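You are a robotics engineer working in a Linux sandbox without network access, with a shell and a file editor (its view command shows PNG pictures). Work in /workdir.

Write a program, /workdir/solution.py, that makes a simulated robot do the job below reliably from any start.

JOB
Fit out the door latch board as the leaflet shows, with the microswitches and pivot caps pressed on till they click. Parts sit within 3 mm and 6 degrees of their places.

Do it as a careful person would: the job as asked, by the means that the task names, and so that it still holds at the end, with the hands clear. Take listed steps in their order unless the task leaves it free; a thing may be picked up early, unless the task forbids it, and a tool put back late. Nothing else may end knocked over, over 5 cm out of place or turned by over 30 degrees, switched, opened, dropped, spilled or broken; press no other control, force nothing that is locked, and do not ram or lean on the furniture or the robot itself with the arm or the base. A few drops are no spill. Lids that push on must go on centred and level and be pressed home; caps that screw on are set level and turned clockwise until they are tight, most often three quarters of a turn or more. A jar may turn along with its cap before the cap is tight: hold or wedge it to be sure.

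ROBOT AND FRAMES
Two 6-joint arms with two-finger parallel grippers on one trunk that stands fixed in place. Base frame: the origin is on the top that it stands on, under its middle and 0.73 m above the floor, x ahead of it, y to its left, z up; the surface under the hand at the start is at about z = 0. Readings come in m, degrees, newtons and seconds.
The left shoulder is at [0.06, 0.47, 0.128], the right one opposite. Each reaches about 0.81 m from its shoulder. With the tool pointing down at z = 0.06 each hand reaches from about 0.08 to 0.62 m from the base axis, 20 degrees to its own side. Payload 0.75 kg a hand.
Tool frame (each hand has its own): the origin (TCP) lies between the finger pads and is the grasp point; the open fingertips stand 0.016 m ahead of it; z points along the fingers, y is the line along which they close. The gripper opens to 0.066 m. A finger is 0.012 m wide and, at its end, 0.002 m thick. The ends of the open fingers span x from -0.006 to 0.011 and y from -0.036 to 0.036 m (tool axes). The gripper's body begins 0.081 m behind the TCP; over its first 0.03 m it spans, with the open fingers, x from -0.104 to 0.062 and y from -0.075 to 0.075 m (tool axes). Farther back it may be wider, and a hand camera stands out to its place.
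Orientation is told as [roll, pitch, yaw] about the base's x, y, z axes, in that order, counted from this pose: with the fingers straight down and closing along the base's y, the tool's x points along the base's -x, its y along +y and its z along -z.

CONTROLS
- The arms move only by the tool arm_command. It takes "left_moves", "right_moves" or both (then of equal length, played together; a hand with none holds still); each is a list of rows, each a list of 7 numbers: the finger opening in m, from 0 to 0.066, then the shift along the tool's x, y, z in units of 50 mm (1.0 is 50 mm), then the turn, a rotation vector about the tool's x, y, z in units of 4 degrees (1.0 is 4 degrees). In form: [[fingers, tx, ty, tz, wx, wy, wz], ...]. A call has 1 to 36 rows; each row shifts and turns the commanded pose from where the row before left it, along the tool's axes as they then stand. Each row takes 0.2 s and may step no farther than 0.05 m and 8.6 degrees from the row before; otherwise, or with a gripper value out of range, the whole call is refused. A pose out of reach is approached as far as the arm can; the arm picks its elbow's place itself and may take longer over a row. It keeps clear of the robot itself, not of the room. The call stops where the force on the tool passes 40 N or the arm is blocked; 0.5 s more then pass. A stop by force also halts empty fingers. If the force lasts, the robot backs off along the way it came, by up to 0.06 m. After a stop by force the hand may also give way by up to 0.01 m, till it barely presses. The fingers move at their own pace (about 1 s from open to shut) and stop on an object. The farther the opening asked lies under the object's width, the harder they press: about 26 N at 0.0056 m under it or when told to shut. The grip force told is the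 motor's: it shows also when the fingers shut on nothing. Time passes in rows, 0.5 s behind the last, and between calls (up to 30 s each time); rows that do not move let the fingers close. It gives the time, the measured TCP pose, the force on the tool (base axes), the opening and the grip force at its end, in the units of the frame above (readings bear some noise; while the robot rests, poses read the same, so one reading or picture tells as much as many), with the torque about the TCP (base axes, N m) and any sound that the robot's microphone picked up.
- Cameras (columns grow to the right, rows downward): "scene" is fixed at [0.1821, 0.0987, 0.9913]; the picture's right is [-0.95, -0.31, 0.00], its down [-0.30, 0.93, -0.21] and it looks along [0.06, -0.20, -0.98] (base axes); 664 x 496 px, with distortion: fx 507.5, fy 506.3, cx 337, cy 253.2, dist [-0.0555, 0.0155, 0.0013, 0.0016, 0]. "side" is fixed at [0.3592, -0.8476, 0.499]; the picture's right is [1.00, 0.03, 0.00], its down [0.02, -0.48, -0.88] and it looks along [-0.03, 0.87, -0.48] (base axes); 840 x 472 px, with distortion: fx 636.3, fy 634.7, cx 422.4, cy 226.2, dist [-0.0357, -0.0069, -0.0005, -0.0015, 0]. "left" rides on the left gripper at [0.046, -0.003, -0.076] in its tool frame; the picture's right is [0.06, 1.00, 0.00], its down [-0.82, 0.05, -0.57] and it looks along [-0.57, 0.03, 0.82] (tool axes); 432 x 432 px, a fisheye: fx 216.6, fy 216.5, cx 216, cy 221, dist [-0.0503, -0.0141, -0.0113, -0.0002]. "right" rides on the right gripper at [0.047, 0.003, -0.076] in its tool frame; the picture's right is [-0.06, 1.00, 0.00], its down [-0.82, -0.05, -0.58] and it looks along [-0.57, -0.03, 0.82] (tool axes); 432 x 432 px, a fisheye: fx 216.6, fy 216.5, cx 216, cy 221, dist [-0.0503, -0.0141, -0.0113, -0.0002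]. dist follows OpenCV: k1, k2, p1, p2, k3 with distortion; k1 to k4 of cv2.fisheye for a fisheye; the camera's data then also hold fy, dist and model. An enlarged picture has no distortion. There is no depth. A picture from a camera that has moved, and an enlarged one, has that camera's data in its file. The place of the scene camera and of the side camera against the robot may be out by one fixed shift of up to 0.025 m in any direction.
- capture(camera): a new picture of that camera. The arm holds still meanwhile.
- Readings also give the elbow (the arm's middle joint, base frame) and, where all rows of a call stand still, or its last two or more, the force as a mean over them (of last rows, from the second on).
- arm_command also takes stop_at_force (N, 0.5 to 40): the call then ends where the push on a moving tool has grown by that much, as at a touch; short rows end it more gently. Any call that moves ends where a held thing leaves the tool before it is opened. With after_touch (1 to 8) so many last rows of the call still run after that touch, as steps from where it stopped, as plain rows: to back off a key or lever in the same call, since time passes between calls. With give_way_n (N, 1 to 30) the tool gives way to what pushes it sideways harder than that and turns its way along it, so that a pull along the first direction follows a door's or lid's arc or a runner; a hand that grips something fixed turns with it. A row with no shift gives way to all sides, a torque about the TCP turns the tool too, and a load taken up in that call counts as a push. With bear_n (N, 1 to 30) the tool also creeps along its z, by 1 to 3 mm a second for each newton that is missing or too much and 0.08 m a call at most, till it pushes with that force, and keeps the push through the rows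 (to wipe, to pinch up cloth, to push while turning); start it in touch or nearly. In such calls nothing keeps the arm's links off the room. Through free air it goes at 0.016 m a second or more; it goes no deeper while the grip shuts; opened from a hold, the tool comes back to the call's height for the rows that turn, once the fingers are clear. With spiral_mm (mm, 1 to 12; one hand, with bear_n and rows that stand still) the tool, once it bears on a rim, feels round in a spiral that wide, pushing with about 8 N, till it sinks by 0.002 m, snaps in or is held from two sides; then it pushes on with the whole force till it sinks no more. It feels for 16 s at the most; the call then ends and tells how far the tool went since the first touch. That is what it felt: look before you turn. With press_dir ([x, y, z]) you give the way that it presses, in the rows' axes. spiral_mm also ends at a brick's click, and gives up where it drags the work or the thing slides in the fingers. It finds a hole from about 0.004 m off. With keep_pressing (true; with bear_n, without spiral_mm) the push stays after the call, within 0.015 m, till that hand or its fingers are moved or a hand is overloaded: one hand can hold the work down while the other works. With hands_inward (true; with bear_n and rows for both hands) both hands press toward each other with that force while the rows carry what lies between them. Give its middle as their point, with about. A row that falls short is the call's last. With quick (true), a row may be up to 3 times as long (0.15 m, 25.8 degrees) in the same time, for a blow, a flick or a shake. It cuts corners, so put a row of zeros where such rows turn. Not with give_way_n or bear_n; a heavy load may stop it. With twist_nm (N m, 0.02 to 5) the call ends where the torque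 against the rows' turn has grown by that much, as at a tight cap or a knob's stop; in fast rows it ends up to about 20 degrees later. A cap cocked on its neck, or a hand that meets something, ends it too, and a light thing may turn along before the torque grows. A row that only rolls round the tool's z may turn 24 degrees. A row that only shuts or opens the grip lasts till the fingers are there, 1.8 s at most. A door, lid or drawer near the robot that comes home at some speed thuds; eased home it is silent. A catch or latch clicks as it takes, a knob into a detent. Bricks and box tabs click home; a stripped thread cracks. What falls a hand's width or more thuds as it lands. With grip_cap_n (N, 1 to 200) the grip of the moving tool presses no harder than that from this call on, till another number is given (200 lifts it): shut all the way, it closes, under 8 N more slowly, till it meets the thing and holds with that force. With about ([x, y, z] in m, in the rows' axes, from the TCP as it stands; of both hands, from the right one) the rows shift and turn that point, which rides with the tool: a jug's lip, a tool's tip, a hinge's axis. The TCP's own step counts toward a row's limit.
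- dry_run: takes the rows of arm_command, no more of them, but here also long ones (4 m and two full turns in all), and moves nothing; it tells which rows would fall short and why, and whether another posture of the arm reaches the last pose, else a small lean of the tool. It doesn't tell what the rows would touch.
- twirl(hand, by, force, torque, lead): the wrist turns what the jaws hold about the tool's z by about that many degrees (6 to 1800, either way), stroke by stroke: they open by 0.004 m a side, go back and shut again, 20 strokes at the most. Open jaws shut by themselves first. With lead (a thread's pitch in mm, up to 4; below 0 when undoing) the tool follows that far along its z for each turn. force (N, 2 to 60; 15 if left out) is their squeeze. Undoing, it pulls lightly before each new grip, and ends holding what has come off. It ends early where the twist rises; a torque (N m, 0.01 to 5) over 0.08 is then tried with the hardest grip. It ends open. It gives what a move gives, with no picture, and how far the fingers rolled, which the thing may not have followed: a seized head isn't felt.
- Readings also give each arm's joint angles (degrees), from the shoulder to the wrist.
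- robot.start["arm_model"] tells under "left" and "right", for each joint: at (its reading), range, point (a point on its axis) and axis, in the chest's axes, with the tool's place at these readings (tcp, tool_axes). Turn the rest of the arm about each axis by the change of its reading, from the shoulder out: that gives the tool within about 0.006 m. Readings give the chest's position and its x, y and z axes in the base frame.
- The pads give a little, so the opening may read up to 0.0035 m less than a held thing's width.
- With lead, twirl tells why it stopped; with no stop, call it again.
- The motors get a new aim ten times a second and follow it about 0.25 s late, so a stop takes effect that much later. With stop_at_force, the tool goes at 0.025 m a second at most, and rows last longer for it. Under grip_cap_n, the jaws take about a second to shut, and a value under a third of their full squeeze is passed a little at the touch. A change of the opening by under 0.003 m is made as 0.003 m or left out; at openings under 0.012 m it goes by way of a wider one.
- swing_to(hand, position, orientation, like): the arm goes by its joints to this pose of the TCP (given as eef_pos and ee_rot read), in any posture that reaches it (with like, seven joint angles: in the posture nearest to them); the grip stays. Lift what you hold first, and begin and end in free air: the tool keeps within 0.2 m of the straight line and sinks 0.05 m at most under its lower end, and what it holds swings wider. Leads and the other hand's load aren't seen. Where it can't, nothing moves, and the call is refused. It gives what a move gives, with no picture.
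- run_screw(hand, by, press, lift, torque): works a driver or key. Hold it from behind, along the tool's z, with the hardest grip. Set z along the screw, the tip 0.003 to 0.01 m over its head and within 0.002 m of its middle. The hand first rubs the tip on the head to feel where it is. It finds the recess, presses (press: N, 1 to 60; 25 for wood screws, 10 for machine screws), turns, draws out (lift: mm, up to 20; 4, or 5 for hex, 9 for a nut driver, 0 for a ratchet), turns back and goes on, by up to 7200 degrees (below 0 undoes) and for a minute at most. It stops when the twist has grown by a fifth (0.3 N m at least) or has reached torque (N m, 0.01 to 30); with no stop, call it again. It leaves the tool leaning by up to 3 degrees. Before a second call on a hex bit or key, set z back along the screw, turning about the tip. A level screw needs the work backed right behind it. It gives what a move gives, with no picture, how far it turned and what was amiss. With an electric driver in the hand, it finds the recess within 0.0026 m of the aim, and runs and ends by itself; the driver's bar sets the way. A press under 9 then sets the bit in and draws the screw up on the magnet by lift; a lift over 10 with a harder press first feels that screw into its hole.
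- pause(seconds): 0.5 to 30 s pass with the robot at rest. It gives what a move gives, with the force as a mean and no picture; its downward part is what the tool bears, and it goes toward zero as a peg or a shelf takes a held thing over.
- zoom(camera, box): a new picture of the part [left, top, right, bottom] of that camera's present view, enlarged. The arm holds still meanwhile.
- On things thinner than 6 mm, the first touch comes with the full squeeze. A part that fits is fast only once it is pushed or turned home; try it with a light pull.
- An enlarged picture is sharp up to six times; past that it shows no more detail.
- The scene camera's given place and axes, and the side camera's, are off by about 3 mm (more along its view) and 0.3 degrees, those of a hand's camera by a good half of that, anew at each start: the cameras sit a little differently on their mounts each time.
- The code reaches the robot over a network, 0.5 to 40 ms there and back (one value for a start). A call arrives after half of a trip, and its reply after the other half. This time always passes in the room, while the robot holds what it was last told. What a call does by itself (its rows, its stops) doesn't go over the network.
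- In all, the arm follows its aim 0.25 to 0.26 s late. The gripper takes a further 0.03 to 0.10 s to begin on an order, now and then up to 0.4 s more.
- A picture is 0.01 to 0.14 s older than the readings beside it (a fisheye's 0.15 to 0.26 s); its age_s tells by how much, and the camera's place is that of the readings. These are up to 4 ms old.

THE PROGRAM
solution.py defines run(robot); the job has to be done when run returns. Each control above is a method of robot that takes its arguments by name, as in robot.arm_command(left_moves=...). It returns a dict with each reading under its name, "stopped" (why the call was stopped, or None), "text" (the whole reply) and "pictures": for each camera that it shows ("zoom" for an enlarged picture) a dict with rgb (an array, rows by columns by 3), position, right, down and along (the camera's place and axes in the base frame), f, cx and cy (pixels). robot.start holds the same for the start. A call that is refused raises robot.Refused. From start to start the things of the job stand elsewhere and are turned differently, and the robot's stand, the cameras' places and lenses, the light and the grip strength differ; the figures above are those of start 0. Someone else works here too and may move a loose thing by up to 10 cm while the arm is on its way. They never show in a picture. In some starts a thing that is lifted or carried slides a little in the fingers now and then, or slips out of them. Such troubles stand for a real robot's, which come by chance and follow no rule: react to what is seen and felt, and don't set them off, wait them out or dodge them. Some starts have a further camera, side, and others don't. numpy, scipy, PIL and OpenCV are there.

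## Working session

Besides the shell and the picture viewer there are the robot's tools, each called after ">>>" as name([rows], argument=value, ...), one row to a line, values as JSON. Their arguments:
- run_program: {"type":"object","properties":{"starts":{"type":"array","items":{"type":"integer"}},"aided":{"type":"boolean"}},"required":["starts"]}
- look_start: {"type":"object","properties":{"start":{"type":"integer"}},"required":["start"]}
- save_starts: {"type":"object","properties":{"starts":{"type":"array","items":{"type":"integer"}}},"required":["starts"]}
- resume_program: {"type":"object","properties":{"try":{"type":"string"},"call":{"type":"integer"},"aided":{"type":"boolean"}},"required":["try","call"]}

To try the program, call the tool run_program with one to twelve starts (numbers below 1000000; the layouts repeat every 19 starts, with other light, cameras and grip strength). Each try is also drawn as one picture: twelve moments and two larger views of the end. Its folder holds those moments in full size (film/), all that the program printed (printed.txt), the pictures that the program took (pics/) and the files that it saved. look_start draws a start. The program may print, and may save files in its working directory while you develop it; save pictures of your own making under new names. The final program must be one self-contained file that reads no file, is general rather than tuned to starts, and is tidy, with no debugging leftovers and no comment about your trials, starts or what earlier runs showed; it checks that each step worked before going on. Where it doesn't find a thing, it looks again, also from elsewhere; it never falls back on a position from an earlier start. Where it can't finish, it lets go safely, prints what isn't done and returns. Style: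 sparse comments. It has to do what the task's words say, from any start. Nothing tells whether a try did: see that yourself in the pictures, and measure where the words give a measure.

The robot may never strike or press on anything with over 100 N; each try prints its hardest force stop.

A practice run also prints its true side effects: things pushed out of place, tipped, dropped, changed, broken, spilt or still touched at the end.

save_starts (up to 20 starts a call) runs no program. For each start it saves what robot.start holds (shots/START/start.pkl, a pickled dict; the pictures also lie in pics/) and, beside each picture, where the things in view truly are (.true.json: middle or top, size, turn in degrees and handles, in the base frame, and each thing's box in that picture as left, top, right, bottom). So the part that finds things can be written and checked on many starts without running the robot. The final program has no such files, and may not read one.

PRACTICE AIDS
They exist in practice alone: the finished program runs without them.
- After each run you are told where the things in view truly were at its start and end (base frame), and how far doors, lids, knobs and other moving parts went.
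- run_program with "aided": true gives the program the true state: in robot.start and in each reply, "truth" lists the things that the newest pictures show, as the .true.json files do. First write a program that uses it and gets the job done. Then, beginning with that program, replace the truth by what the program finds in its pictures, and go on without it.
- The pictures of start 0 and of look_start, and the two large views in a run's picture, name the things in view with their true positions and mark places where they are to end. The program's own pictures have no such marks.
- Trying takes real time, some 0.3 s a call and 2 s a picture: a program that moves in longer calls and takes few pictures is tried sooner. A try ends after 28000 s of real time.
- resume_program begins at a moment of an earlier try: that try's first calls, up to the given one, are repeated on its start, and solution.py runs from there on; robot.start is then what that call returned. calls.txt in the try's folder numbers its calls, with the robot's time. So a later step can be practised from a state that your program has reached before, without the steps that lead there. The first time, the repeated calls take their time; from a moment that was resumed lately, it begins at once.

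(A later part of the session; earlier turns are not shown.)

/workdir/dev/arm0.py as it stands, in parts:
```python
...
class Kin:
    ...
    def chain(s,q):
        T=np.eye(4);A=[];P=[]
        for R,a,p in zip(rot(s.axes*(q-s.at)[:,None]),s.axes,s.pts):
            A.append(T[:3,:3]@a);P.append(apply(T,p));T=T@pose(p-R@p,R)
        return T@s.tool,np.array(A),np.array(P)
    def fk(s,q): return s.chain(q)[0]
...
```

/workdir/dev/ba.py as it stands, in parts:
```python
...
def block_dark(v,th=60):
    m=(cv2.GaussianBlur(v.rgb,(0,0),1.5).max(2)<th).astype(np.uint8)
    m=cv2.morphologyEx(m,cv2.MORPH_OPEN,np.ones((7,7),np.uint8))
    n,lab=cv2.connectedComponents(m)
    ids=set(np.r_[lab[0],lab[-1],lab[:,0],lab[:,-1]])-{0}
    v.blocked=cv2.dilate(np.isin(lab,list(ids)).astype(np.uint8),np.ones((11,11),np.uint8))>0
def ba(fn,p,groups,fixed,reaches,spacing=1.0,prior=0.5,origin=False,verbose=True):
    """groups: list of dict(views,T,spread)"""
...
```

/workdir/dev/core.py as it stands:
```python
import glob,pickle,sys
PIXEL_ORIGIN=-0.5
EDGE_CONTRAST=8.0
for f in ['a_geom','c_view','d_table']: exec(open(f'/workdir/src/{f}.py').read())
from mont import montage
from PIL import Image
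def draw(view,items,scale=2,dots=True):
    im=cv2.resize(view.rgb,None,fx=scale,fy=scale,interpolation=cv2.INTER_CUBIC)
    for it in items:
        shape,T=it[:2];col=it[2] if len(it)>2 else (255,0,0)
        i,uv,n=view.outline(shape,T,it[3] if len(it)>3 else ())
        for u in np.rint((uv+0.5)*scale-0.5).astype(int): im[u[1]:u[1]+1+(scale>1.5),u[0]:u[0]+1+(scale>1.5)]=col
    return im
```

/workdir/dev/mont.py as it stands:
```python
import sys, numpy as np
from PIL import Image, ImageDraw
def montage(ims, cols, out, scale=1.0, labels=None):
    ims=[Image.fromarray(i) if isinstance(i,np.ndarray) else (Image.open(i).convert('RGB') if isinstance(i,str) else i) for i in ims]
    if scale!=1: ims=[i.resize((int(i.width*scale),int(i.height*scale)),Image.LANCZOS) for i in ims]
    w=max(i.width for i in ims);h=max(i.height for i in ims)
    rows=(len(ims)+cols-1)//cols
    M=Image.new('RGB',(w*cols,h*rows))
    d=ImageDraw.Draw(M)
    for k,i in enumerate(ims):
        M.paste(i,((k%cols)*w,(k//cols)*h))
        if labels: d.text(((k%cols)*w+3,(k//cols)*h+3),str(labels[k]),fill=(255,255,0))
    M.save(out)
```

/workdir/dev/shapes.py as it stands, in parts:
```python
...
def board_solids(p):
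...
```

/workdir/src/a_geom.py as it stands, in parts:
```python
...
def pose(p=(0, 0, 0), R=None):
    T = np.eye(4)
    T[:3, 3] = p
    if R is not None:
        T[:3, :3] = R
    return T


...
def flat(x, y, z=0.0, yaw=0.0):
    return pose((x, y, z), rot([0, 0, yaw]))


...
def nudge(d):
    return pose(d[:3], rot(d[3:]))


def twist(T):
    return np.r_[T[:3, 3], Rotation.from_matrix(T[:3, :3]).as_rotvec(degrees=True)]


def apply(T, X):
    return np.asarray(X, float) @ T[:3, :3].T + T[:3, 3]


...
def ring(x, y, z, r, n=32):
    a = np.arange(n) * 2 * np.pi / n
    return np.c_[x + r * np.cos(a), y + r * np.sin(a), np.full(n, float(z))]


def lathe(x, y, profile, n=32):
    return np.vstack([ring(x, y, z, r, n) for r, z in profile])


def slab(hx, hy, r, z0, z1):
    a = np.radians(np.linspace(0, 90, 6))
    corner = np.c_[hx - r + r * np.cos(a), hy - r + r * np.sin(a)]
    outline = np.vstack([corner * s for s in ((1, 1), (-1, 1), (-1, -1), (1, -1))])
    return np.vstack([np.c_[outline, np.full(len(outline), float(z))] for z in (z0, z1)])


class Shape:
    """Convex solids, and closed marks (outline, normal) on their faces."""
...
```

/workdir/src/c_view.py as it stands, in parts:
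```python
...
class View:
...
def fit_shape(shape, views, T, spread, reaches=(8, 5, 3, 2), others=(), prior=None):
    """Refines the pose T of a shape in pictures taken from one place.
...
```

View /workdir/v/a.png

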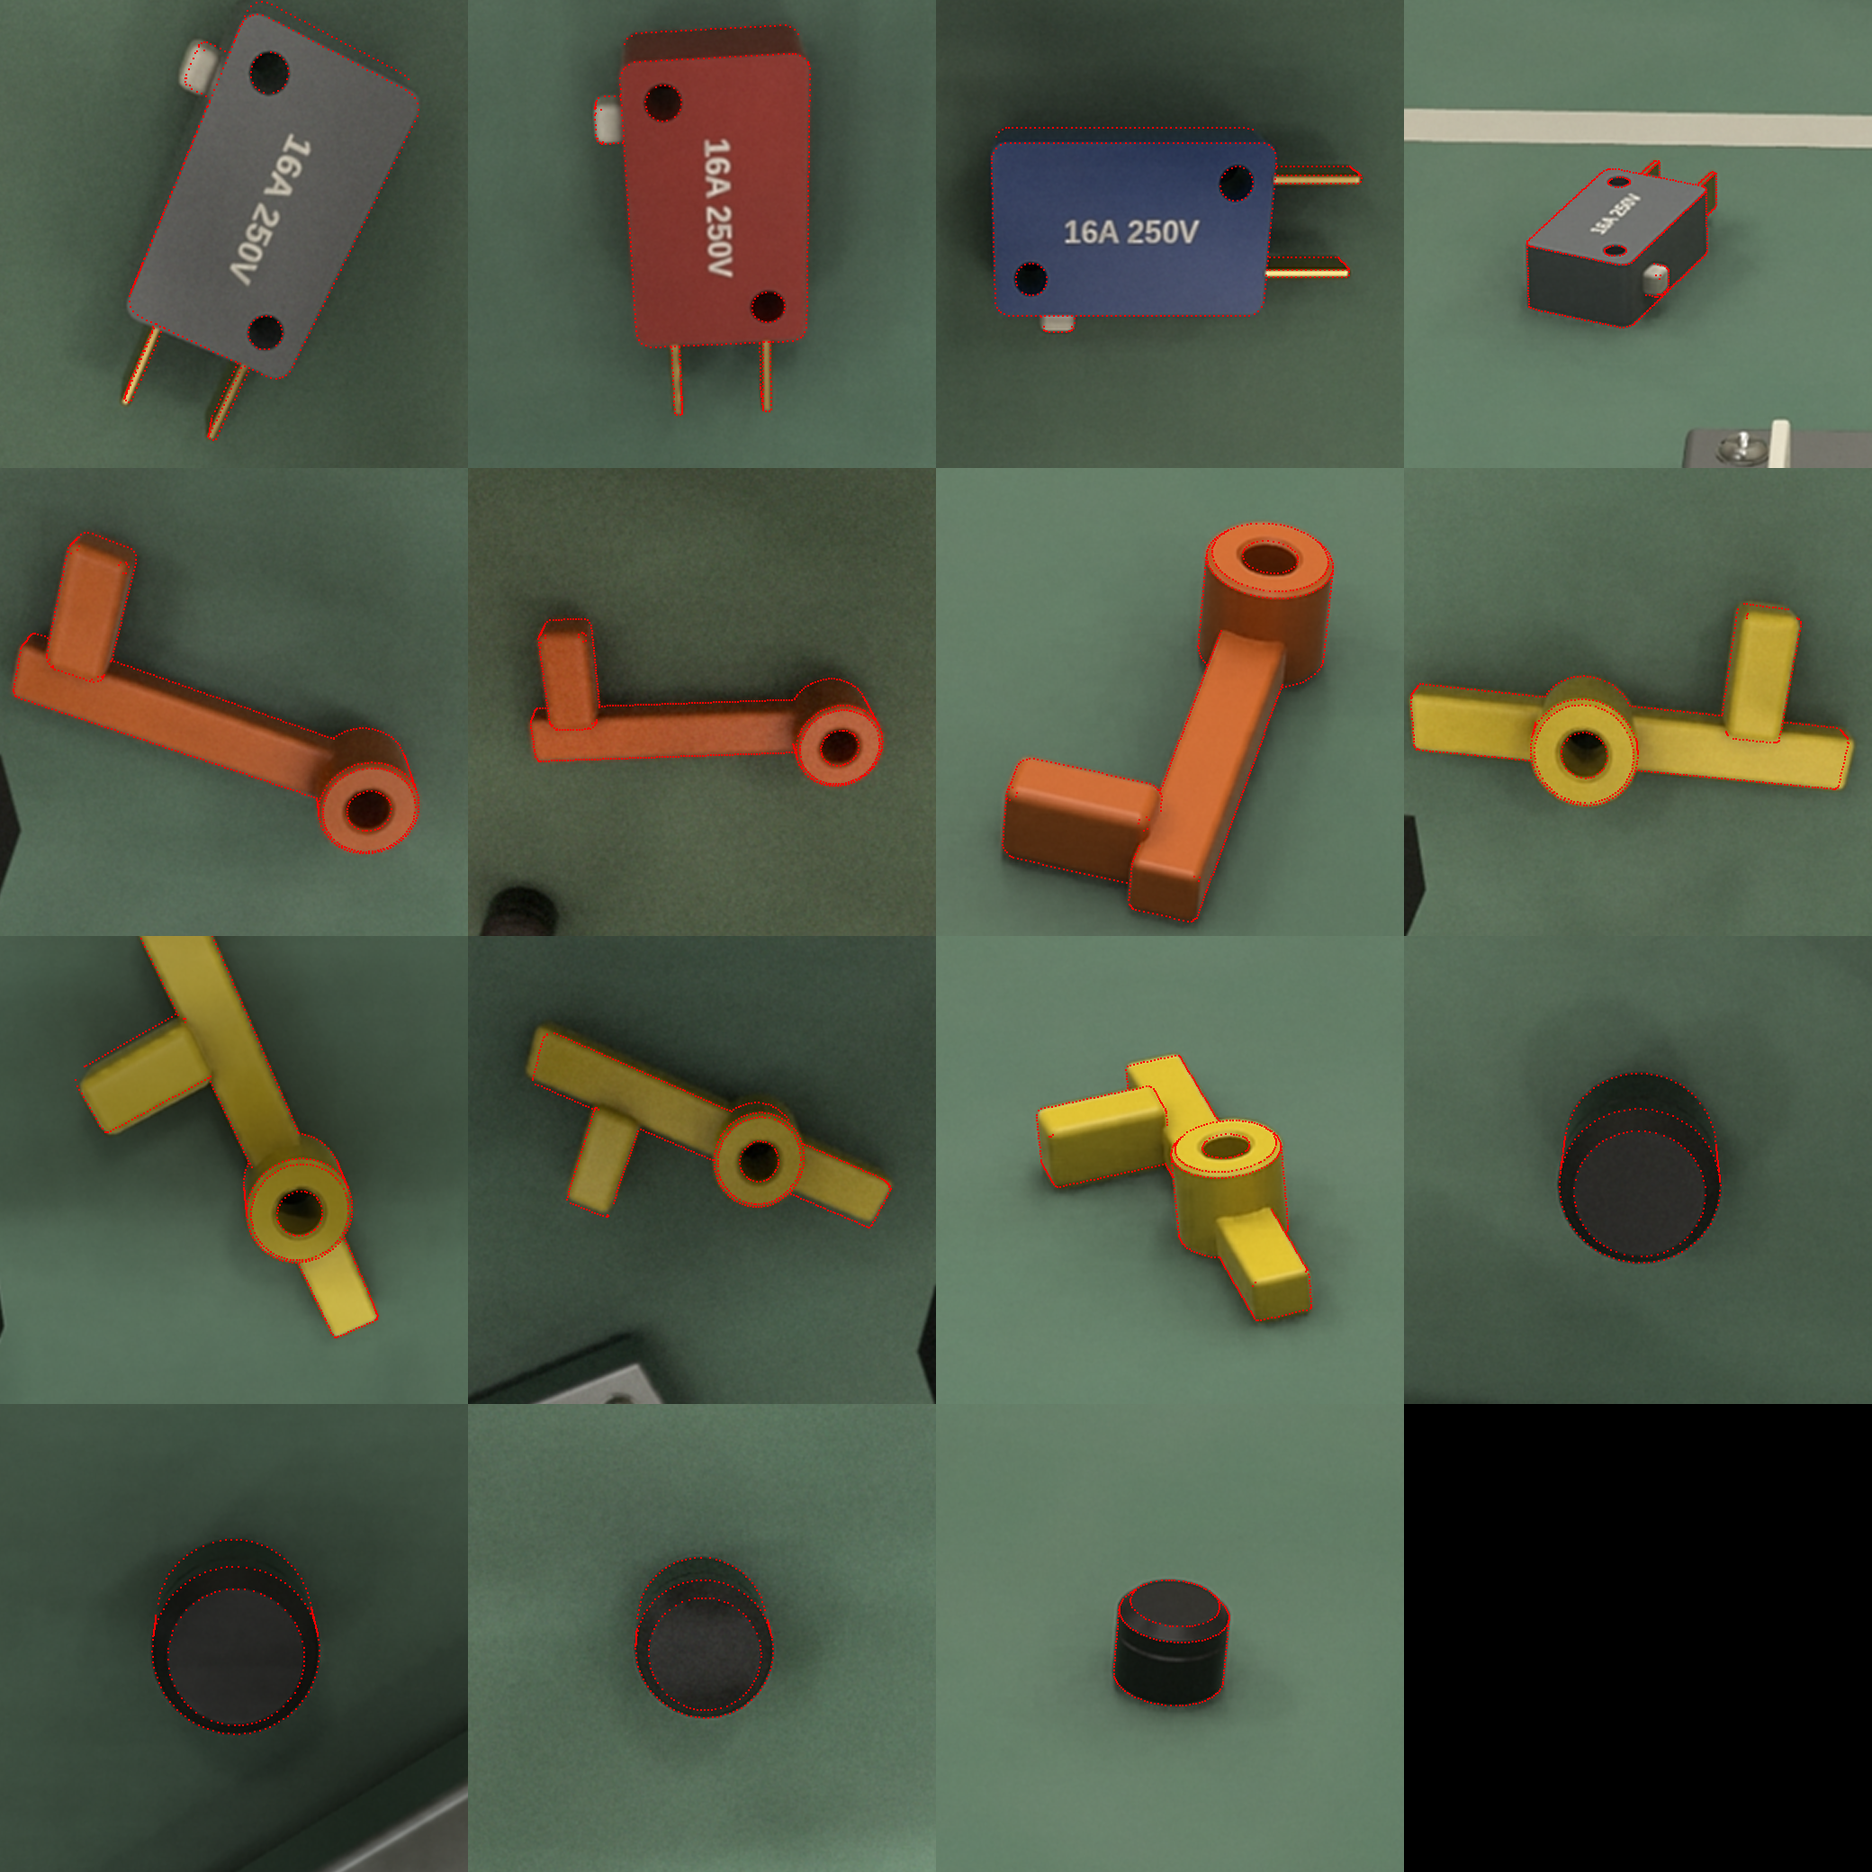

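```bash
cd /workdir; export OMP_NUM_THREADS=1
cat > dev/t5.py <<'E'
from ba import *
np.set_printoptions(suppress=True,linewidth=200)
V=pickle.load(open('dev/bviews.pkl','rb'));G=[];K=[]
p0={k:v/1.0203 for k,v in pickle.load(open('dev/board2.pkl','rb')).items()}
p0.update(s0x=-78,s2x=84,scz=2.4)
S=Shape(*board_solids(p0),spacing=2)
for st in (0,3,9,13,14,17):
    D=pickle.load(open(f'runs/007_start{st}/D.pkl','rb'))['D']
    for n,((s,I),T) in enumerate(V.items()):
        if s==st and (len(I)==4 or n%3==0):
            vs=[View(D[i]['pic']) for i in I]
            if len(I)==2:
                for v in vs: block_dark(v)
            T=T.copy();T[:3,3]/=1.0203
            T=fit_shape(S,vs,T,[3,3,3,1,1,1],(4,3,2)).T
            G.append(dict(views=vs,T=T))
print(len(G))
p=ba(board_solids,p0,G,['s0x','s2x','scz','pz'],[3]*6,spacing=1.3,origin=False)
pickle.dump(p,open('dev/board3.pkl','wb'))
S=Shape(*board_solids(p),spacing=.7)
gs=[g for g in G if len(g['views'])==2][3::14][:4]
montage([draw(g['views'][1],[(S,g['T'])],2) for g in gs],2,'v/a.png')
E
time python dev/t5.py
```

```text
98
3 0.768 0.416 0.211 [-0. -0.]
3 0.77 0.417 0.116 [-0. -0.]
3 0.772 0.418 0.109 [-0. -0.]
3 0.771 0.418 0.091 [-0. -0.]
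3 0.773 0.418 0.098 [-0. -0.]
3 0.77 0.418 0.085 [-0. -0.]
bx=139.04(0.02) by=51.03(0.01) bz=14.16(0.02) br=0.85(0.05) px0=-117.59(0.02) px1=117.63(0.02) py0=-37.85(0.01) py1=38.05(0.01) ry=36.29(0.01) rz=20.42(0.02) fy=-35.58(0.01) fz=26.36(0.03) g0=-97.24(0.04) g1=-78.77(0.04) g2=72.74(0.05) g3=91.19(0.05) s0y=21.10(0.01) s1x=12.00(0.01) s1y=-3.94(0.02) s2y=21.08(0.01) padx=14.70(0.01) pady=8.76(0.01) padz=20.49(0.02) hx=11.01(0.01) hy=5.00(0.01) pinr=1.45(0.01) pinz=27.65(0.06) pinc=1.38(0.10) pint=0.67(0.03) w0=-18.06(0.01) w1=-15.47(0.02) w2=-16.90(0.02) wy=7.01(0.01) wz=30.62(0.03) wm=27.00(0.14) p0x=-39.99(0.02) p0y=-13.93(0.02) p1x=52.00(0.03) p1y=-13.93(0.02) postr=2.92(0.01) postz=38.56(0.06) postc=0.59(0.09) postt=1.99(0.02) t0x=-68.02(0.02) t1x=87.00(0.03) ty=7.22(0.01) tyc=-13.93(0.02) stopr=1.78(0.01) stopz=24.41(0.06) stopc=1.52(0.11) stopt=0.72(0.03) cx=130.93(0.02) cy=42.96(0.02) dx0=-108.00(0.03) dx1=107.98(0.04) dy=-21.90(0.02) scr=3.80(0.01)
real	0m32.737s
user	0m32.367s
sys	0m0.956s
```

View /workdir/v/a.png

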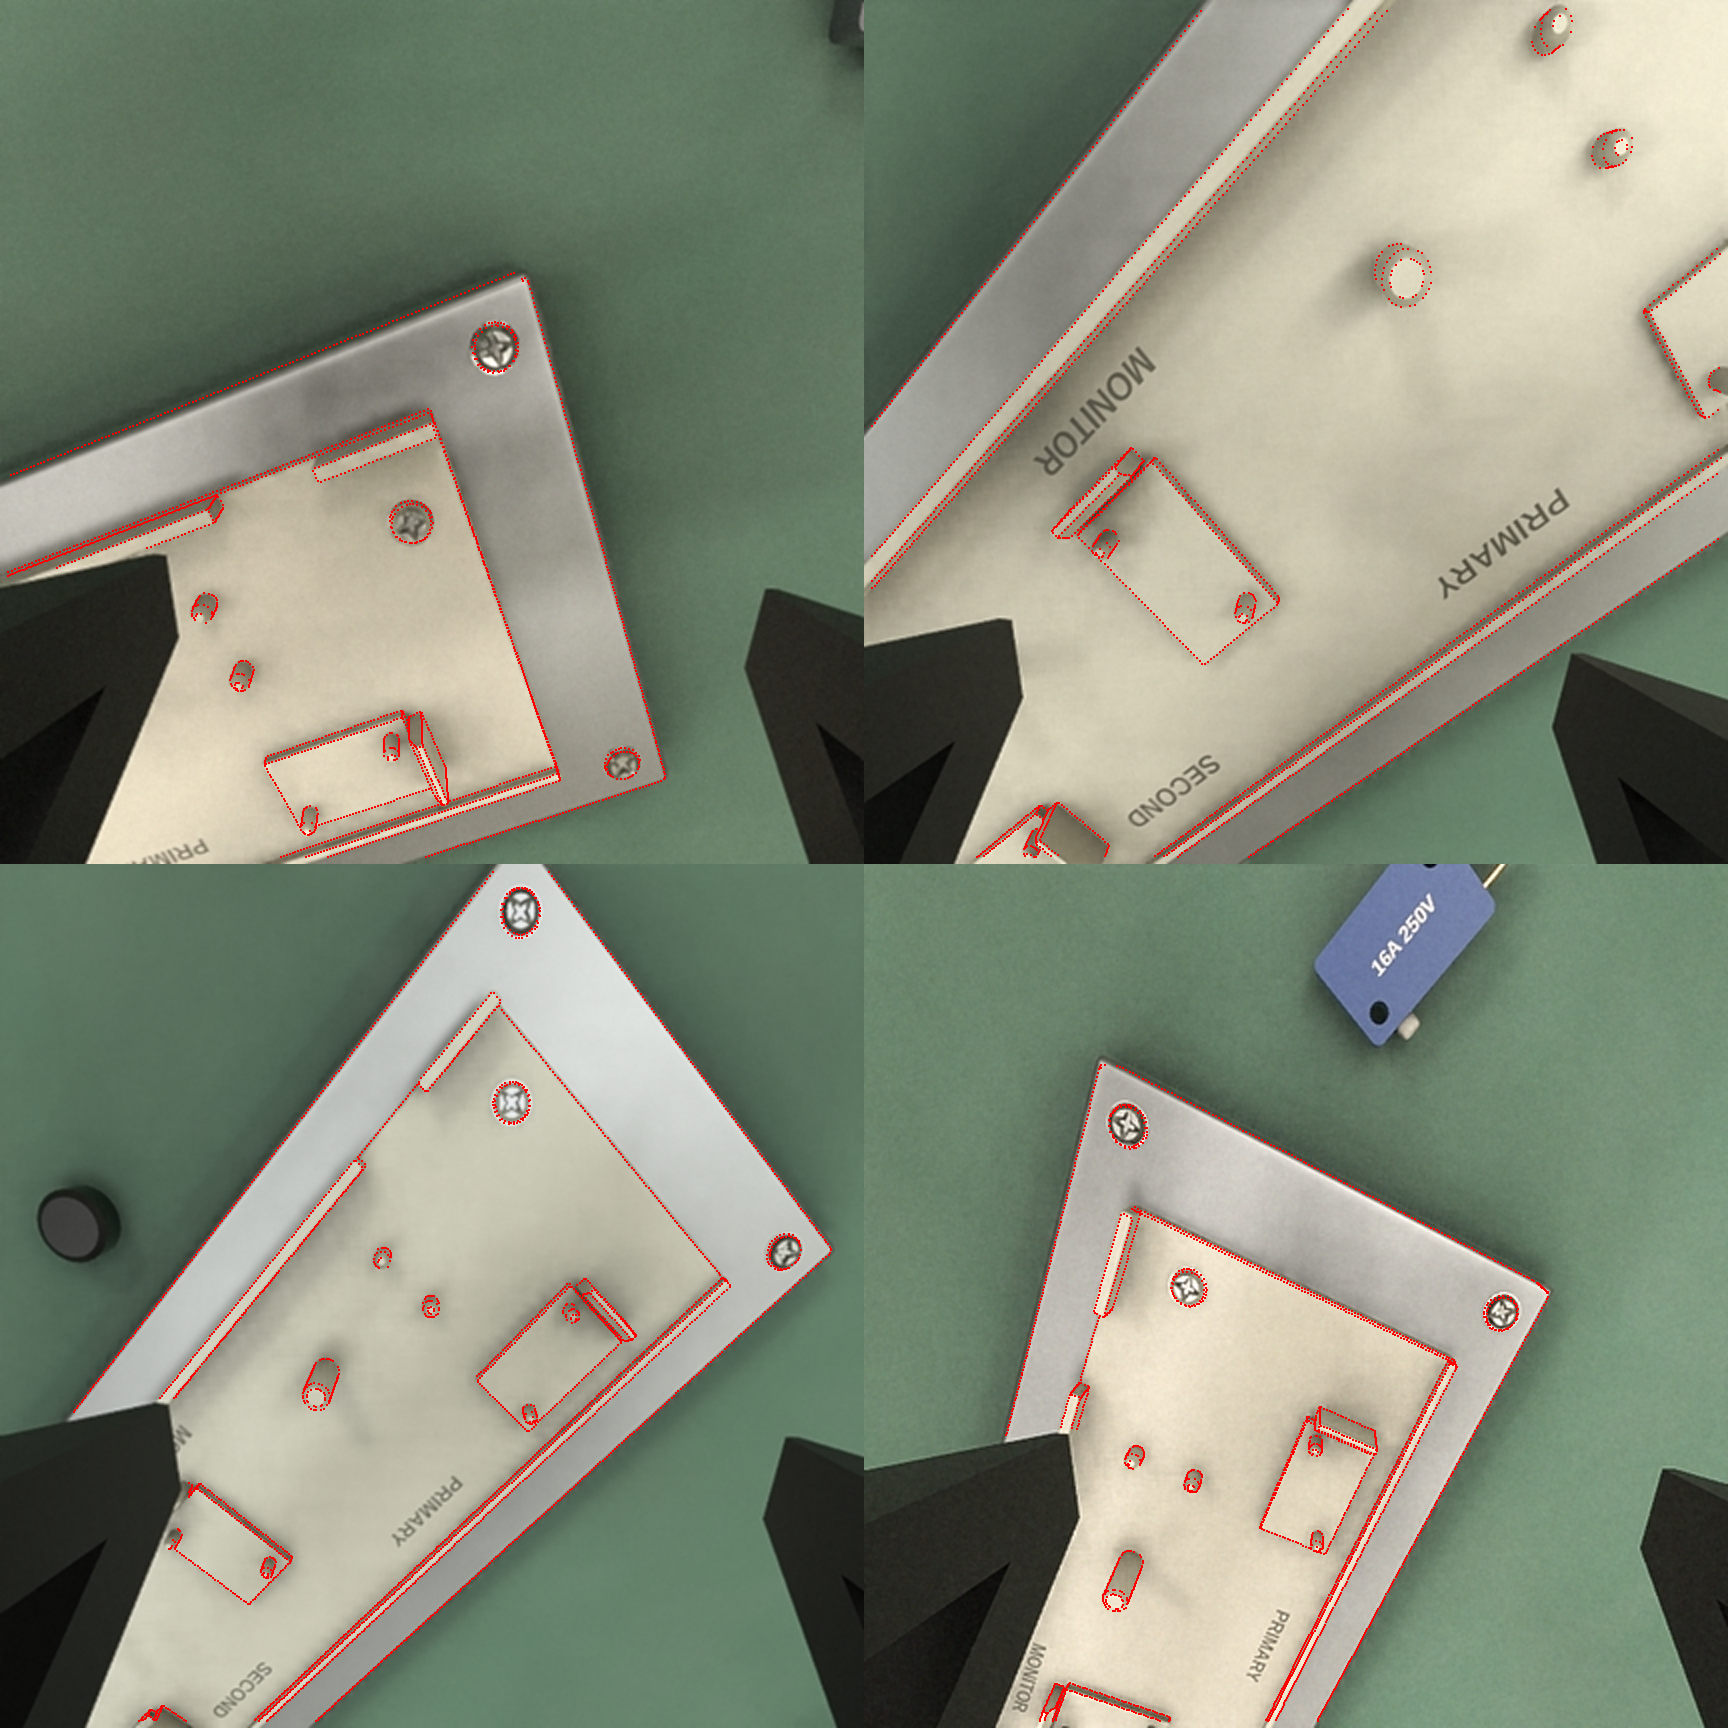

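```bash
cd /workdir; export OMP_NUM_THREADS=1
cat > src/b_models.py <<'E'


# ---------------------------------------------------------------- the board and its parts

PLATE, PAD, PIN_TOP, POST_TOP, HUB = 17.0, 20.0, 27.3, 38.2, 14.0
SEATS = {'grey': flat(-78, 21, PAD), 'red': flat(12, -4, PAD, 90), 'blue': flat(84, 21, PAD)}
POSTS = ((-40, -14), (52, -14))
HOLES = ((11, 5), (-11, -5))


def board_shape(spacing):
    solids = [box(-139, 139, -51, 51, 0, 13.8, 0.85), box(-117.6, 117.6, -38, 38, 13.8, PLATE),
              box(-117.6, 117.6, 36.25, 38, PLATE, 20)]
    solids += [box(a, b, -38, -35.65, PLATE, 26) for a, b in ((-117.6, -97.2), (-78.8, 72.8), (91.2, 117.6))]
    catch = ((-18.05, PLATE), (-15.5, PLATE), (-15.5, 26.6), (-16.9, 30.2), (-18.05, 30.2))
    for seat in SEATS.values():
        T = pose((0, 0, -PAD)) @ seat
        solids.append(apply(T, box(-14.7, 14.7, -8.75, 8.75, PLATE, PAD)))
        solids.append(apply(T, [(x, y, z) for y in (-7, 7) for x, z in catch]))
        solids += [apply(T, lathe(x, y, [(1.45, PAD), (1.45, PIN_TOP - 1.4), (0.67, PIN_TOP)], 24)) for x, y in HOLES]
    solids += [lathe(x, y, [(2.92, PLATE), (2.92, POST_TOP - 1.2), (2.0, POST_TOP)]) for x, y in POSTS]
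    solids += [lathe(x, y, [(1.78, PLATE), (1.78, 22.5), (0.72, 24)], 24) for x in (-68, 87) for y in (-21.2, -6.8)]
    screws = [(x, y, 13.8) for x in (-131, 131) for y in (-43, 43)] + [(-108, -22, PLATE), (108, -22, PLATE)]
    dome = np.radians([0, 25, 45, 65, 85])
    solids += [lathe(x, y, zip(3.8 * np.cos(dome), z + 2.4 * np.sin(dome)), 24) for x, y, z in screws]
    return Shape(solids, spacing=spacing)


def switch_shape(spacing):
    solids = [slab(15, 9, 1.75, 0, 11), box(-10, -6, -12, -8, 3.45, 7.55, 0.7)]
    solids += [box(14, 24.9, y - 0.4, y + 0.4, 2.45, 8.5) for y in (-5, 5)]
    return Shape(solids, [(ring(x, y, 11, 1.75, 24), UP) for x, y in HOLES], spacing)


def lever_shape(x0, x1, nose, spacing):
    solids = [lathe(0, 0, [(7.5, 0), (7.5, HUB - 0.6), (6.9, HUB)], 48), box(x0, x1, -4, 4, 0, 6.9, 0.7),
              box(nose - 4, nose + 4, 3, 20, 0, 9.9, 1.2)]
    return Shape(solids, [(ring(0, 0, HUB, 3.27), UP)], spacing)


def cap_shape(spacing):
    return Shape([lathe(0, 0, [(7.5, 0), (7.5, 10.3), (6.07, 11.95)], 48)], spacing=spacing)


BOARD = board_shape(1.5)
BOARD_TOP = Shape([box(-138.6, 138.6, -50.6, 50.6, 13.3, 13.8)], spacing=2)
SWITCH, CAP = switch_shape(0.6), cap_shape(0.5)
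ORANGE, YELLOW = lever_shape(-54, -5, -46, 0.7), lever_shape(-25, 40, 24, 0.7)
E
sed -i "s/\['a_geom','c_view','d_table'\]/['a_geom','b_models','c_view','d_table']/" dev/core.py
cat > dev/t9.py <<'E'
from ba import *
from arm0 import *
V=pickle.load(open('dev/bviews.pkl','rb'));out={}
for st in (0,3,9,13,14,17):
    R=pickle.load(open(f'runs/007_start{st}/D.pkl','rb'));D=R['D']
    for (s,I),T in V.items():
        if s==st:
            vs=[View(D[i]['pic']) for i in I]
            if len(I)==2:
                for v in vs: block_dark(v)
            T=T.copy();T[:3,3]/=1.0203
            f=fit_shape(BOARD,vs,T,[3,3,3,1,1,1],(4,3,2,2))
            d=D[I[-1]]
            if len(I)==4: print(st,d['side'],twist(vs[0].T@f.T).round(1),round(f.quality,2))
            out.setdefault((st,d['side']),[]).append(dict(q=d['q'],aim=d['aim'],tool=d['T'],cam=vs[0].T,B=f.T,H=f.information,quality=f.quality,I=I))
    out[st]=R['start']
pickle.dump(out,open('dev/cal.pkl','wb'))
E
time python dev/t9.py
```

```text
0 scene [351.9 -89.5   4.6   0.    0.2 -90. ] 0.79
0 side [351.3 -91.4   1.5   0.1  -0.  -90. ] 0.87
3 scene [369.8   3.7   9.   -0.2  -0.  -90. ] 0.86
9 scene [363.4  57.1   8.4  -0.2  -0.  -90.1] 0.79
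13 scene [365.7 -48.4   4.5  -0.1  -0.1 -90.2] 0.87
13 side [359.2 -41.6   4.8   0.1  -0.  -89.7] 0.75
14 scene [339.1  26.2   7.   -0.2   0.2 -90. ] 0.88
14 side [340.6  21.4   6.8  -0.    0.  -89.9] 0.73
17 scene [348.7 -37.9  12.9   0.2  -0.2 -89.8] 0.89
17 side [342.7 -42.6   6.    0.1  -0.1 -90. ] 0.79
real	0m35.452s
user	0m35.767s
sys	0m0.523s
```

```bash
cd /workdir; export OMP_NUM_THREADS=1
cat > dev/t10.py <<'E'
from arm0 import *
C=pickle.load(open('dev/cal.pkl','rb'))
def feats(K,q):
    T,A,P=K.chain(q)
    # gravity moments about each joint of unit masses at elbow, wrist, camera
    m=np.zeros((6,3));cam=apply(T,[46,0,-90])
    for k,(X,first) in enumerate(((P[2],2),(P[4],4),(cam,6))):
        m[:first,k]=np.einsum('ij,ij->i',np.cross(X-P,-UP),A)[:first]/300
    return m
def run(mode,verbose=False):
  allr=[]
  for st in (0,3,9,13,14,17):
    obs={s:C[st,s] for s in('left','right')};Ks={s:Kin(C[st],s) for s in obs}
    F={s:[feats(Ks[s],o['q']) for o in obs[s]] for s in obs}
    M={s:np.mean([inv(o['tool'])@o['cam'] for o in obs[s]],0) for s in obs}
    for s in M:
        u,_,vt=np.linalg.svd(M[s][:3,:3]);M[s][:3,:3]=u@vt
    B0=C[st,'scene'][0];B0=B0['cam']@B0['B']
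    NP=6+6+6+6+6
    def res(x,raw=False):
        B=flat(B0[0,3]+x[0],B0[1,3]+x[1],x[2],-90+x[3]);r=[]
        for k,s in enumerate(obs):
            p=x[4+k*NP:4+(k+1)*NP]
            for o,f in zip(obs[s],F[s]):
                q=o['q']+p[:6]+p[12:18]*(f@[.5,.5,.5])+p[18:24]*np.tanh((o['aim']-o['q'])/0.2)+p[24:30]*(o['aim']-o['q'])
                Tt=Ks[s].fk(q);meas=B@inv(o['B'])@inv(M[s]@nudge(p[6:12]))
                r.append(np.r_[meas[:3,3]-Tt[:3,3],twist(meas@inv(Tt))[3:]])
        r=np.array(r)
        if raw: return r
        sd=np.r_[[3]*6,[2]*3,[.3]*3,[5 if 'g' in mode else 1e-3]*6,[1 if 'b' in mode else 1e-3]*6,[1 if 'k' in mode else 1e-3]*6]
        return np.r_[(r/[.5,.5,.5,.2,.2,.2]).ravel(),x[:4]/[30,30,10,1e-2],x[4:]/np.r_[sd,sd]]
    o=least_squares(res,np.zeros(4+2*NP),x_scale='jac',max_nfev=8);r=res(o.x,True);allr.append(r)
    if verbose:
        print(st,o.x[:4].round(1),r.std(0).round(2))
        for k in (0,1):
            p=o.x[4+k*NP:4+(k+1)*NP];print('   off',p[:6].round(1),'mount',p[6:12].round(1),'g',p[12:18].round(1),'b',p[18:24].round(2),'k',p[24:30].round(2))
  print(mode,np.vstack(allr).std(0).round(2))
run('');run('g');run('gb',True);run('gk')
E
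time python dev/t10.py
```

```text
 [4.19 3.86 1.27 1.56 1.55 0.6 ]
g [4.01 3.66 1.25 1.55 1.52 0.58]
0 [ 0.9  3.6 -1.5 -0. ] [1.28 0.98 0.42 0.51 0.97 0.22]
   off [-0.1  0.1  0.3  0.5  1.3 -0.7] mount [ 0.2  1.4 -1.7  0.3 -0.1  0.7] g [-0.   0.   0.3 -1.1 -4.4 -1.9] b [ 0.   -0.01 -0.04  0.03 -0.03 -0.37] k [ 0. -0. -0.  0. -0. -0.]
   off [-0.  -0.1  0.4 -0.9  1.  -0.8] mount [-1.7  0.9 -0.3 -0.2  0.1 -0.5] g [ 0.  -0.1  0.4  5.2 -2.4 -2.3] b [ 0.04  0.05  0.04  0.08 -0.26  0.12] k [ 0.  0. -0.  0. -0.  0.]
3 [-2.7  5.  -0.7  0. ] [1.11 2.62 1.04 1.18 1.47 0.77]
   off [ 0.1 -0.  -0.3  0.3 -0.7 -0.1] mount [-1.5  1.   0.4  0.1 -0.3  0.1] g [ 0.  -0.  -0.4 -4.2  4.2 -0.9] b [-0.02 -0.01 -0.11 -0.08  0.2  -0.11] k [-0. -0. -0. -0.  0. -0.]
   off [-0.7 -0.1  0.2 -0.3  0.8  0.9] mount [-3.   2.3 -0.1  0.3 -0.6  1. ] g [ 0.  -0.   0.2  2.5 -4.3  7.7] b [ 0.04  0.06  0.11 -0.3  -0.48 -0.7 ] k [ 0.  0.  0. -0. -0. -0.]
9 [-2.2  4.9 -0.3  0.1] [2.82 1.06 0.92 0.61 1.13 0.51]
   off [ 0.2  0.2 -0.2 -0.6 -0.1 -1.9] mount [-1.9  1.8  0.6  0.2 -0.5  2. ] g [-0.   0.1 -0.2  5.7 -0.6 -2.7] b [-0.05 -0.05 -0.04  0.27  0.01 -0.94] k [-0. -0. -0.  0.  0. -0.]
   off [-0.3 -0.1  0.1 -0.1  0.2  0.4] mount [-1.8  1.7  0.5 -0.  -0.1  0.7] g [-0.  -0.1  0.1  3.   1.5  1.4] b [ 0.01  0.04 -0.04 -0.07 -0.06 -0.34] k [ 0.  0. -0.  0.  0. -0.]
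13 [-1.5  5.8 -0.6  0. ] [2.16 1.34 0.7  1.45 0.59 0.46]
   off [ 0.1  0.1 -0.3  0.2 -0.6 -0.2] mount [-2.7  1.6  0.9  0.3 -0.3  0.4] g [ 0.   0.  -0.3 -1.4  3.4 -1.1] b [ 0.   -0.06 -0.19  0.19  0.54 -0.17] k [ 0. -0. -0.  0.  0. -0.]
   off [-0.4 -0.2  0.1  0.6  0.3  0.6] mount [-3.1  1.5 -0.8  0.4  0.   1.2] g [-0.  -0.1  0.1 -4.6  0.3 -0.6] b [ 0.1   0.09  0.04  0.07 -0.22 -0.32] k [ 0.  0.  0. -0. -0. -0.]
14 [ 4.8 -1.2 -1.3 -0. ] [3.36 4.22 1.03 1.64 1.04 0.31]
   off [ 0.2 -0.2  0.3  1.   0.9  0.3] mount [ 1.7 -1.1 -2.2  0.2 -0.  -0.6] g [ 0.  -0.1  0.3 -9.1 -3.8  0.9] b [-0.08  0.11  0.1   0.3  -0.39  0.18] k [-0.  0.  0.  0. -0.  0.]
   off [ 0.3 -0.1  0.2  0.9  0.7 -0.2] mount [-0.4 -0.2 -1.4  0.3  0.2 -0. ] g [-0.  -0.   0.2 -5.9 -1.1 -1.3] b [-0.05  0.01  0.03  0.89 -0.22  0.1 ] k [-0.  0.  0.  0. -0.  0.]
17 [ 3.4  4.4 -1.1 -0. ] [3.66 1.49 2.   0.7  1.85 0.31]
   off [ 0.5  0.  -0.   0.5 -0.2  0.7] mount [-0.4 -1.4 -0.6 -0.3  0.2 -0.5] g [ 0.   0.  -0.  -4.   2.2  2.2] b [ 0.06  0.02 -0.    0.16  0.14  0.38] k [ 0.  0. -0.  0.  0.  0.]
   off [-0.2 -0.2  0.2  0.7  1.1  0.2] mount [-1.9  0.9 -2.7  0.4 -0.1  0.5] g [-0.  -0.1  0.2 -3.9 -7.2 -0.7] b [ 0.07  0.08  0.05  0.49 -0.18 -0.17] k [ 0.  0.  0.  0. -0. -0.]
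gb [3.85 3.49 1.23 1.57 1.51 0.57]
gk [3.87 3.5  1.23 1.57 1.5  0.58]
real	1m5.357s
user	1m5.274s
sys	0m0.060s
```

```bash
cd /workdir; export OMP_NUM_THREADS=1
sed -i "s/\[2\]\*3,\[.3\]\*3,/[8]*3,[5]*3,/; s/^run('');.*/run('',True);run('g',True);run('gb');run('gk')/" dev/t10.py; sed -i "s/,'b',p\[18:24\].round(2),'k',p\[24:30\].round(2))/)/" dev/t10.py; time python dev/t10.py
```

```text
0 [ 1.3  3.6 -1.3 -0. ] [1.52 1.1  0.31 0.53 1.04 0.21]
   off [-0.1  0.1  0.4  0.4  1.4 -0.8] mount [ 0.3  0.7 -1.5  0.6 -0.1  0.8] g [ 0.  0.  0.  0. -0. -0.]
   off [-0.1 -0.1  0.5 -1.   1.4 -0.8] mount [-1.7  1.  -0.3 -0.3  0.2 -0.5] g [-0. -0.  0.  0. -0. -0.]
3 [-2.7  5.3 -0.8  0. ] [1.4  2.6  0.77 1.1  1.49 0.79]
   off [ 0.1 -0.1 -0.4  0.3 -0.8 -0.1] mount [-1.5  1.2  0.2  0.  -0.3  0.1] g [-0. -0. -0. -0.  0. -0.]
   off [-0.7 -0.   0.3 -0.4  0.9  1. ] mount [-3.   2.1 -0.1  0.3 -0.7  1. ] g [ 0. -0.  0.  0. -0.  0.]
9 [-2.3  4.9 -0.3  0.1] [2.94 1.16 0.96 0.63 1.15 0.36]
   off [ 0.1  0.2 -0.2 -0.7 -0.2 -2.1] mount [-1.9  1.8  1.   0.1 -0.6  2.3] g [-0.  0. -0.  0. -0.  0.]
   off [-0.3 -0.1  0.1 -0.2  0.2  0.5] mount [-1.8  2.   0.4 -0.2 -0.1  0.8] g [ 0. -0.  0.  0.  0.  0.]
13 [-1.5  6.1 -0.8  0.1] [2.49 1.   0.71 1.6  0.65 0.42]
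   off [ 0.1  0.  -0.4  0.3 -0.9 -0.2] mount [-2.9  1.8  1.   0.1 -0.4  0.3] g [-0.  0. -0. -0.  0. -0.]
   off [-0.4 -0.3  0.   0.6  0.3  0.7] mount [-3.1  1.5 -1.4  0.5 -0.1  1.3] g [ 0. -0.  0. -0. -0.  0.]
14 [ 5.2 -1.4 -1.4 -0. ] [3.03 4.31 0.99 1.77 1.07 0.34]
   off [ 0.3 -0.2  0.3  1.   1.   0.3] mount [ 1.8 -1.5 -2.7  0.4  0.  -0.6] g [-0. -0.  0. -0. -0.  0.]
   off [ 0.3 -0.1  0.2  1.1  0.7 -0.2] mount [-0.5 -0.6 -1.7  0.5  0.2  0. ] g [-0. -0.  0. -0. -0. -0.]
17 [ 3.6  4.5 -1.2 -0. ] [3.52 1.37 2.09 0.76 1.92 0.35]
   off [ 0.5  0.  -0.   0.6 -0.2  0.7] mount [-0.4 -1.4 -0.6 -0.2  0.3 -0.5] g [-0.  0. -0. -0.  0.  0.]
   off [-0.2 -0.3  0.2  0.8  1.2  0.3] mount [-1.9  0.5 -3.3  0.6 -0.1  0.6] g [-0. -0.  0. -0. -0. -0.]
 [4.19 3.86 1.27 1.56 1.55 0.59]
0 [ 0.9  3.6 -1.6 -0. ] [1.31 1.   0.4  0.51 0.97 0.19]
   off [-0.1  0.1  0.3  0.5  1.3 -0.8] mount [ 0.2  1.3 -1.7  0.3 -0.2  0.8] g [-0.   0.   0.3 -1.1 -4.4 -2.8]
   off [-0.  -0.1  0.4 -0.9  1.1 -0.8] mount [-1.8  1.  -0.4 -0.2  0.1 -0.5] g [-0.  -0.1  0.4  5.2 -3.  -2. ]
3 [-2.7  5.1 -0.7  0. ] [1.05 2.82 1.1  1.08 1.45 0.78]
   off [ 0.1 -0.  -0.3  0.3 -0.7 -0.2] mount [-1.5  1.   0.4  0.1 -0.3  0.1] g [-0.  -0.  -0.4 -4.2  4.1 -0.8]
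   off [-0.7 -0.1  0.2 -0.3  0.8  1. ] mount [-3.1  2.2 -0.1  0.3 -0.7  1. ] g [-0.  -0.   0.2  3.1 -5.3  7.1]
9 [-2.2  4.7 -0.3  0.1] [2.87 1.05 0.94 0.63 1.12 0.35]
   off [ 0.2  0.2 -0.2 -0.7 -0.1 -2.1] mount [-1.7  1.7  0.7  0.2 -0.6  2.3] g [-0.   0.1 -0.2  5.3 -0.5  1. ]
   off [-0.3 -0.1  0.1 -0.1  0.2  0.5] mount [-1.8  1.7  0.5 -0.  -0.1  0.8] g [ 0.  -0.1  0.1  3.2  1.4  0.8]
13 [-1.5  6.  -0.6  0. ] [2.34 1.21 0.59 1.5  0.6  0.41]
   off [ 0.1  0.1 -0.3  0.2 -0.8 -0.2] mount [-2.9  1.6  1.   0.2 -0.4  0.3] g [-0.   0.  -0.3 -2.3  4.7 -1. ]
   off [-0.4 -0.2  0.1  0.6  0.3  0.7] mount [-3.1  1.5 -1.   0.4 -0.   1.3] g [ 0.  -0.1  0.1 -4.4 -0.5  0.2]
14 [ 5.  -1.3 -1.3 -0. ] [3.19 4.16 0.96 1.76 1.08 0.33]
   off [ 0.2 -0.2  0.3  1.   0.9  0.3] mount [ 1.7 -1.1 -2.3  0.3 -0.  -0.6] g [-0.  -0.1  0.3 -9.2 -4.3  0.4]
   off [ 0.3 -0.1  0.2  1.1  0.7 -0.2] mount [-0.3 -0.3 -1.5  0.4  0.2  0. ] g [-0.  -0.   0.2 -7.5 -1.2 -1.1]
17 [ 3.4  4.3 -1.1 -0. ] [3.54 1.39 2.02 0.75 1.9  0.33]
   off [ 0.5  0.  -0.   0.5 -0.2  0.7] mount [-0.5 -1.4 -0.6 -0.3  0.3 -0.6] g [-0.   0.  -0.  -4.5  2.3  3.1]
   off [-0.2 -0.2  0.2  0.8  1.1  0.3] mount [-1.8  0.9 -2.7  0.4 -0.1  0.6] g [-0.  -0.1  0.2 -3.8 -7.8 -0.1]
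g [4.01 3.67 1.25 1.55 1.52 0.58]
gb [3.85 3.49 1.23 1.57 1.51 0.57]
gk [3.87 3.5  1.23 1.57 1.5  0.58]
real	1m6.830s
user	1m6.795s
sys	0m0.024s
```

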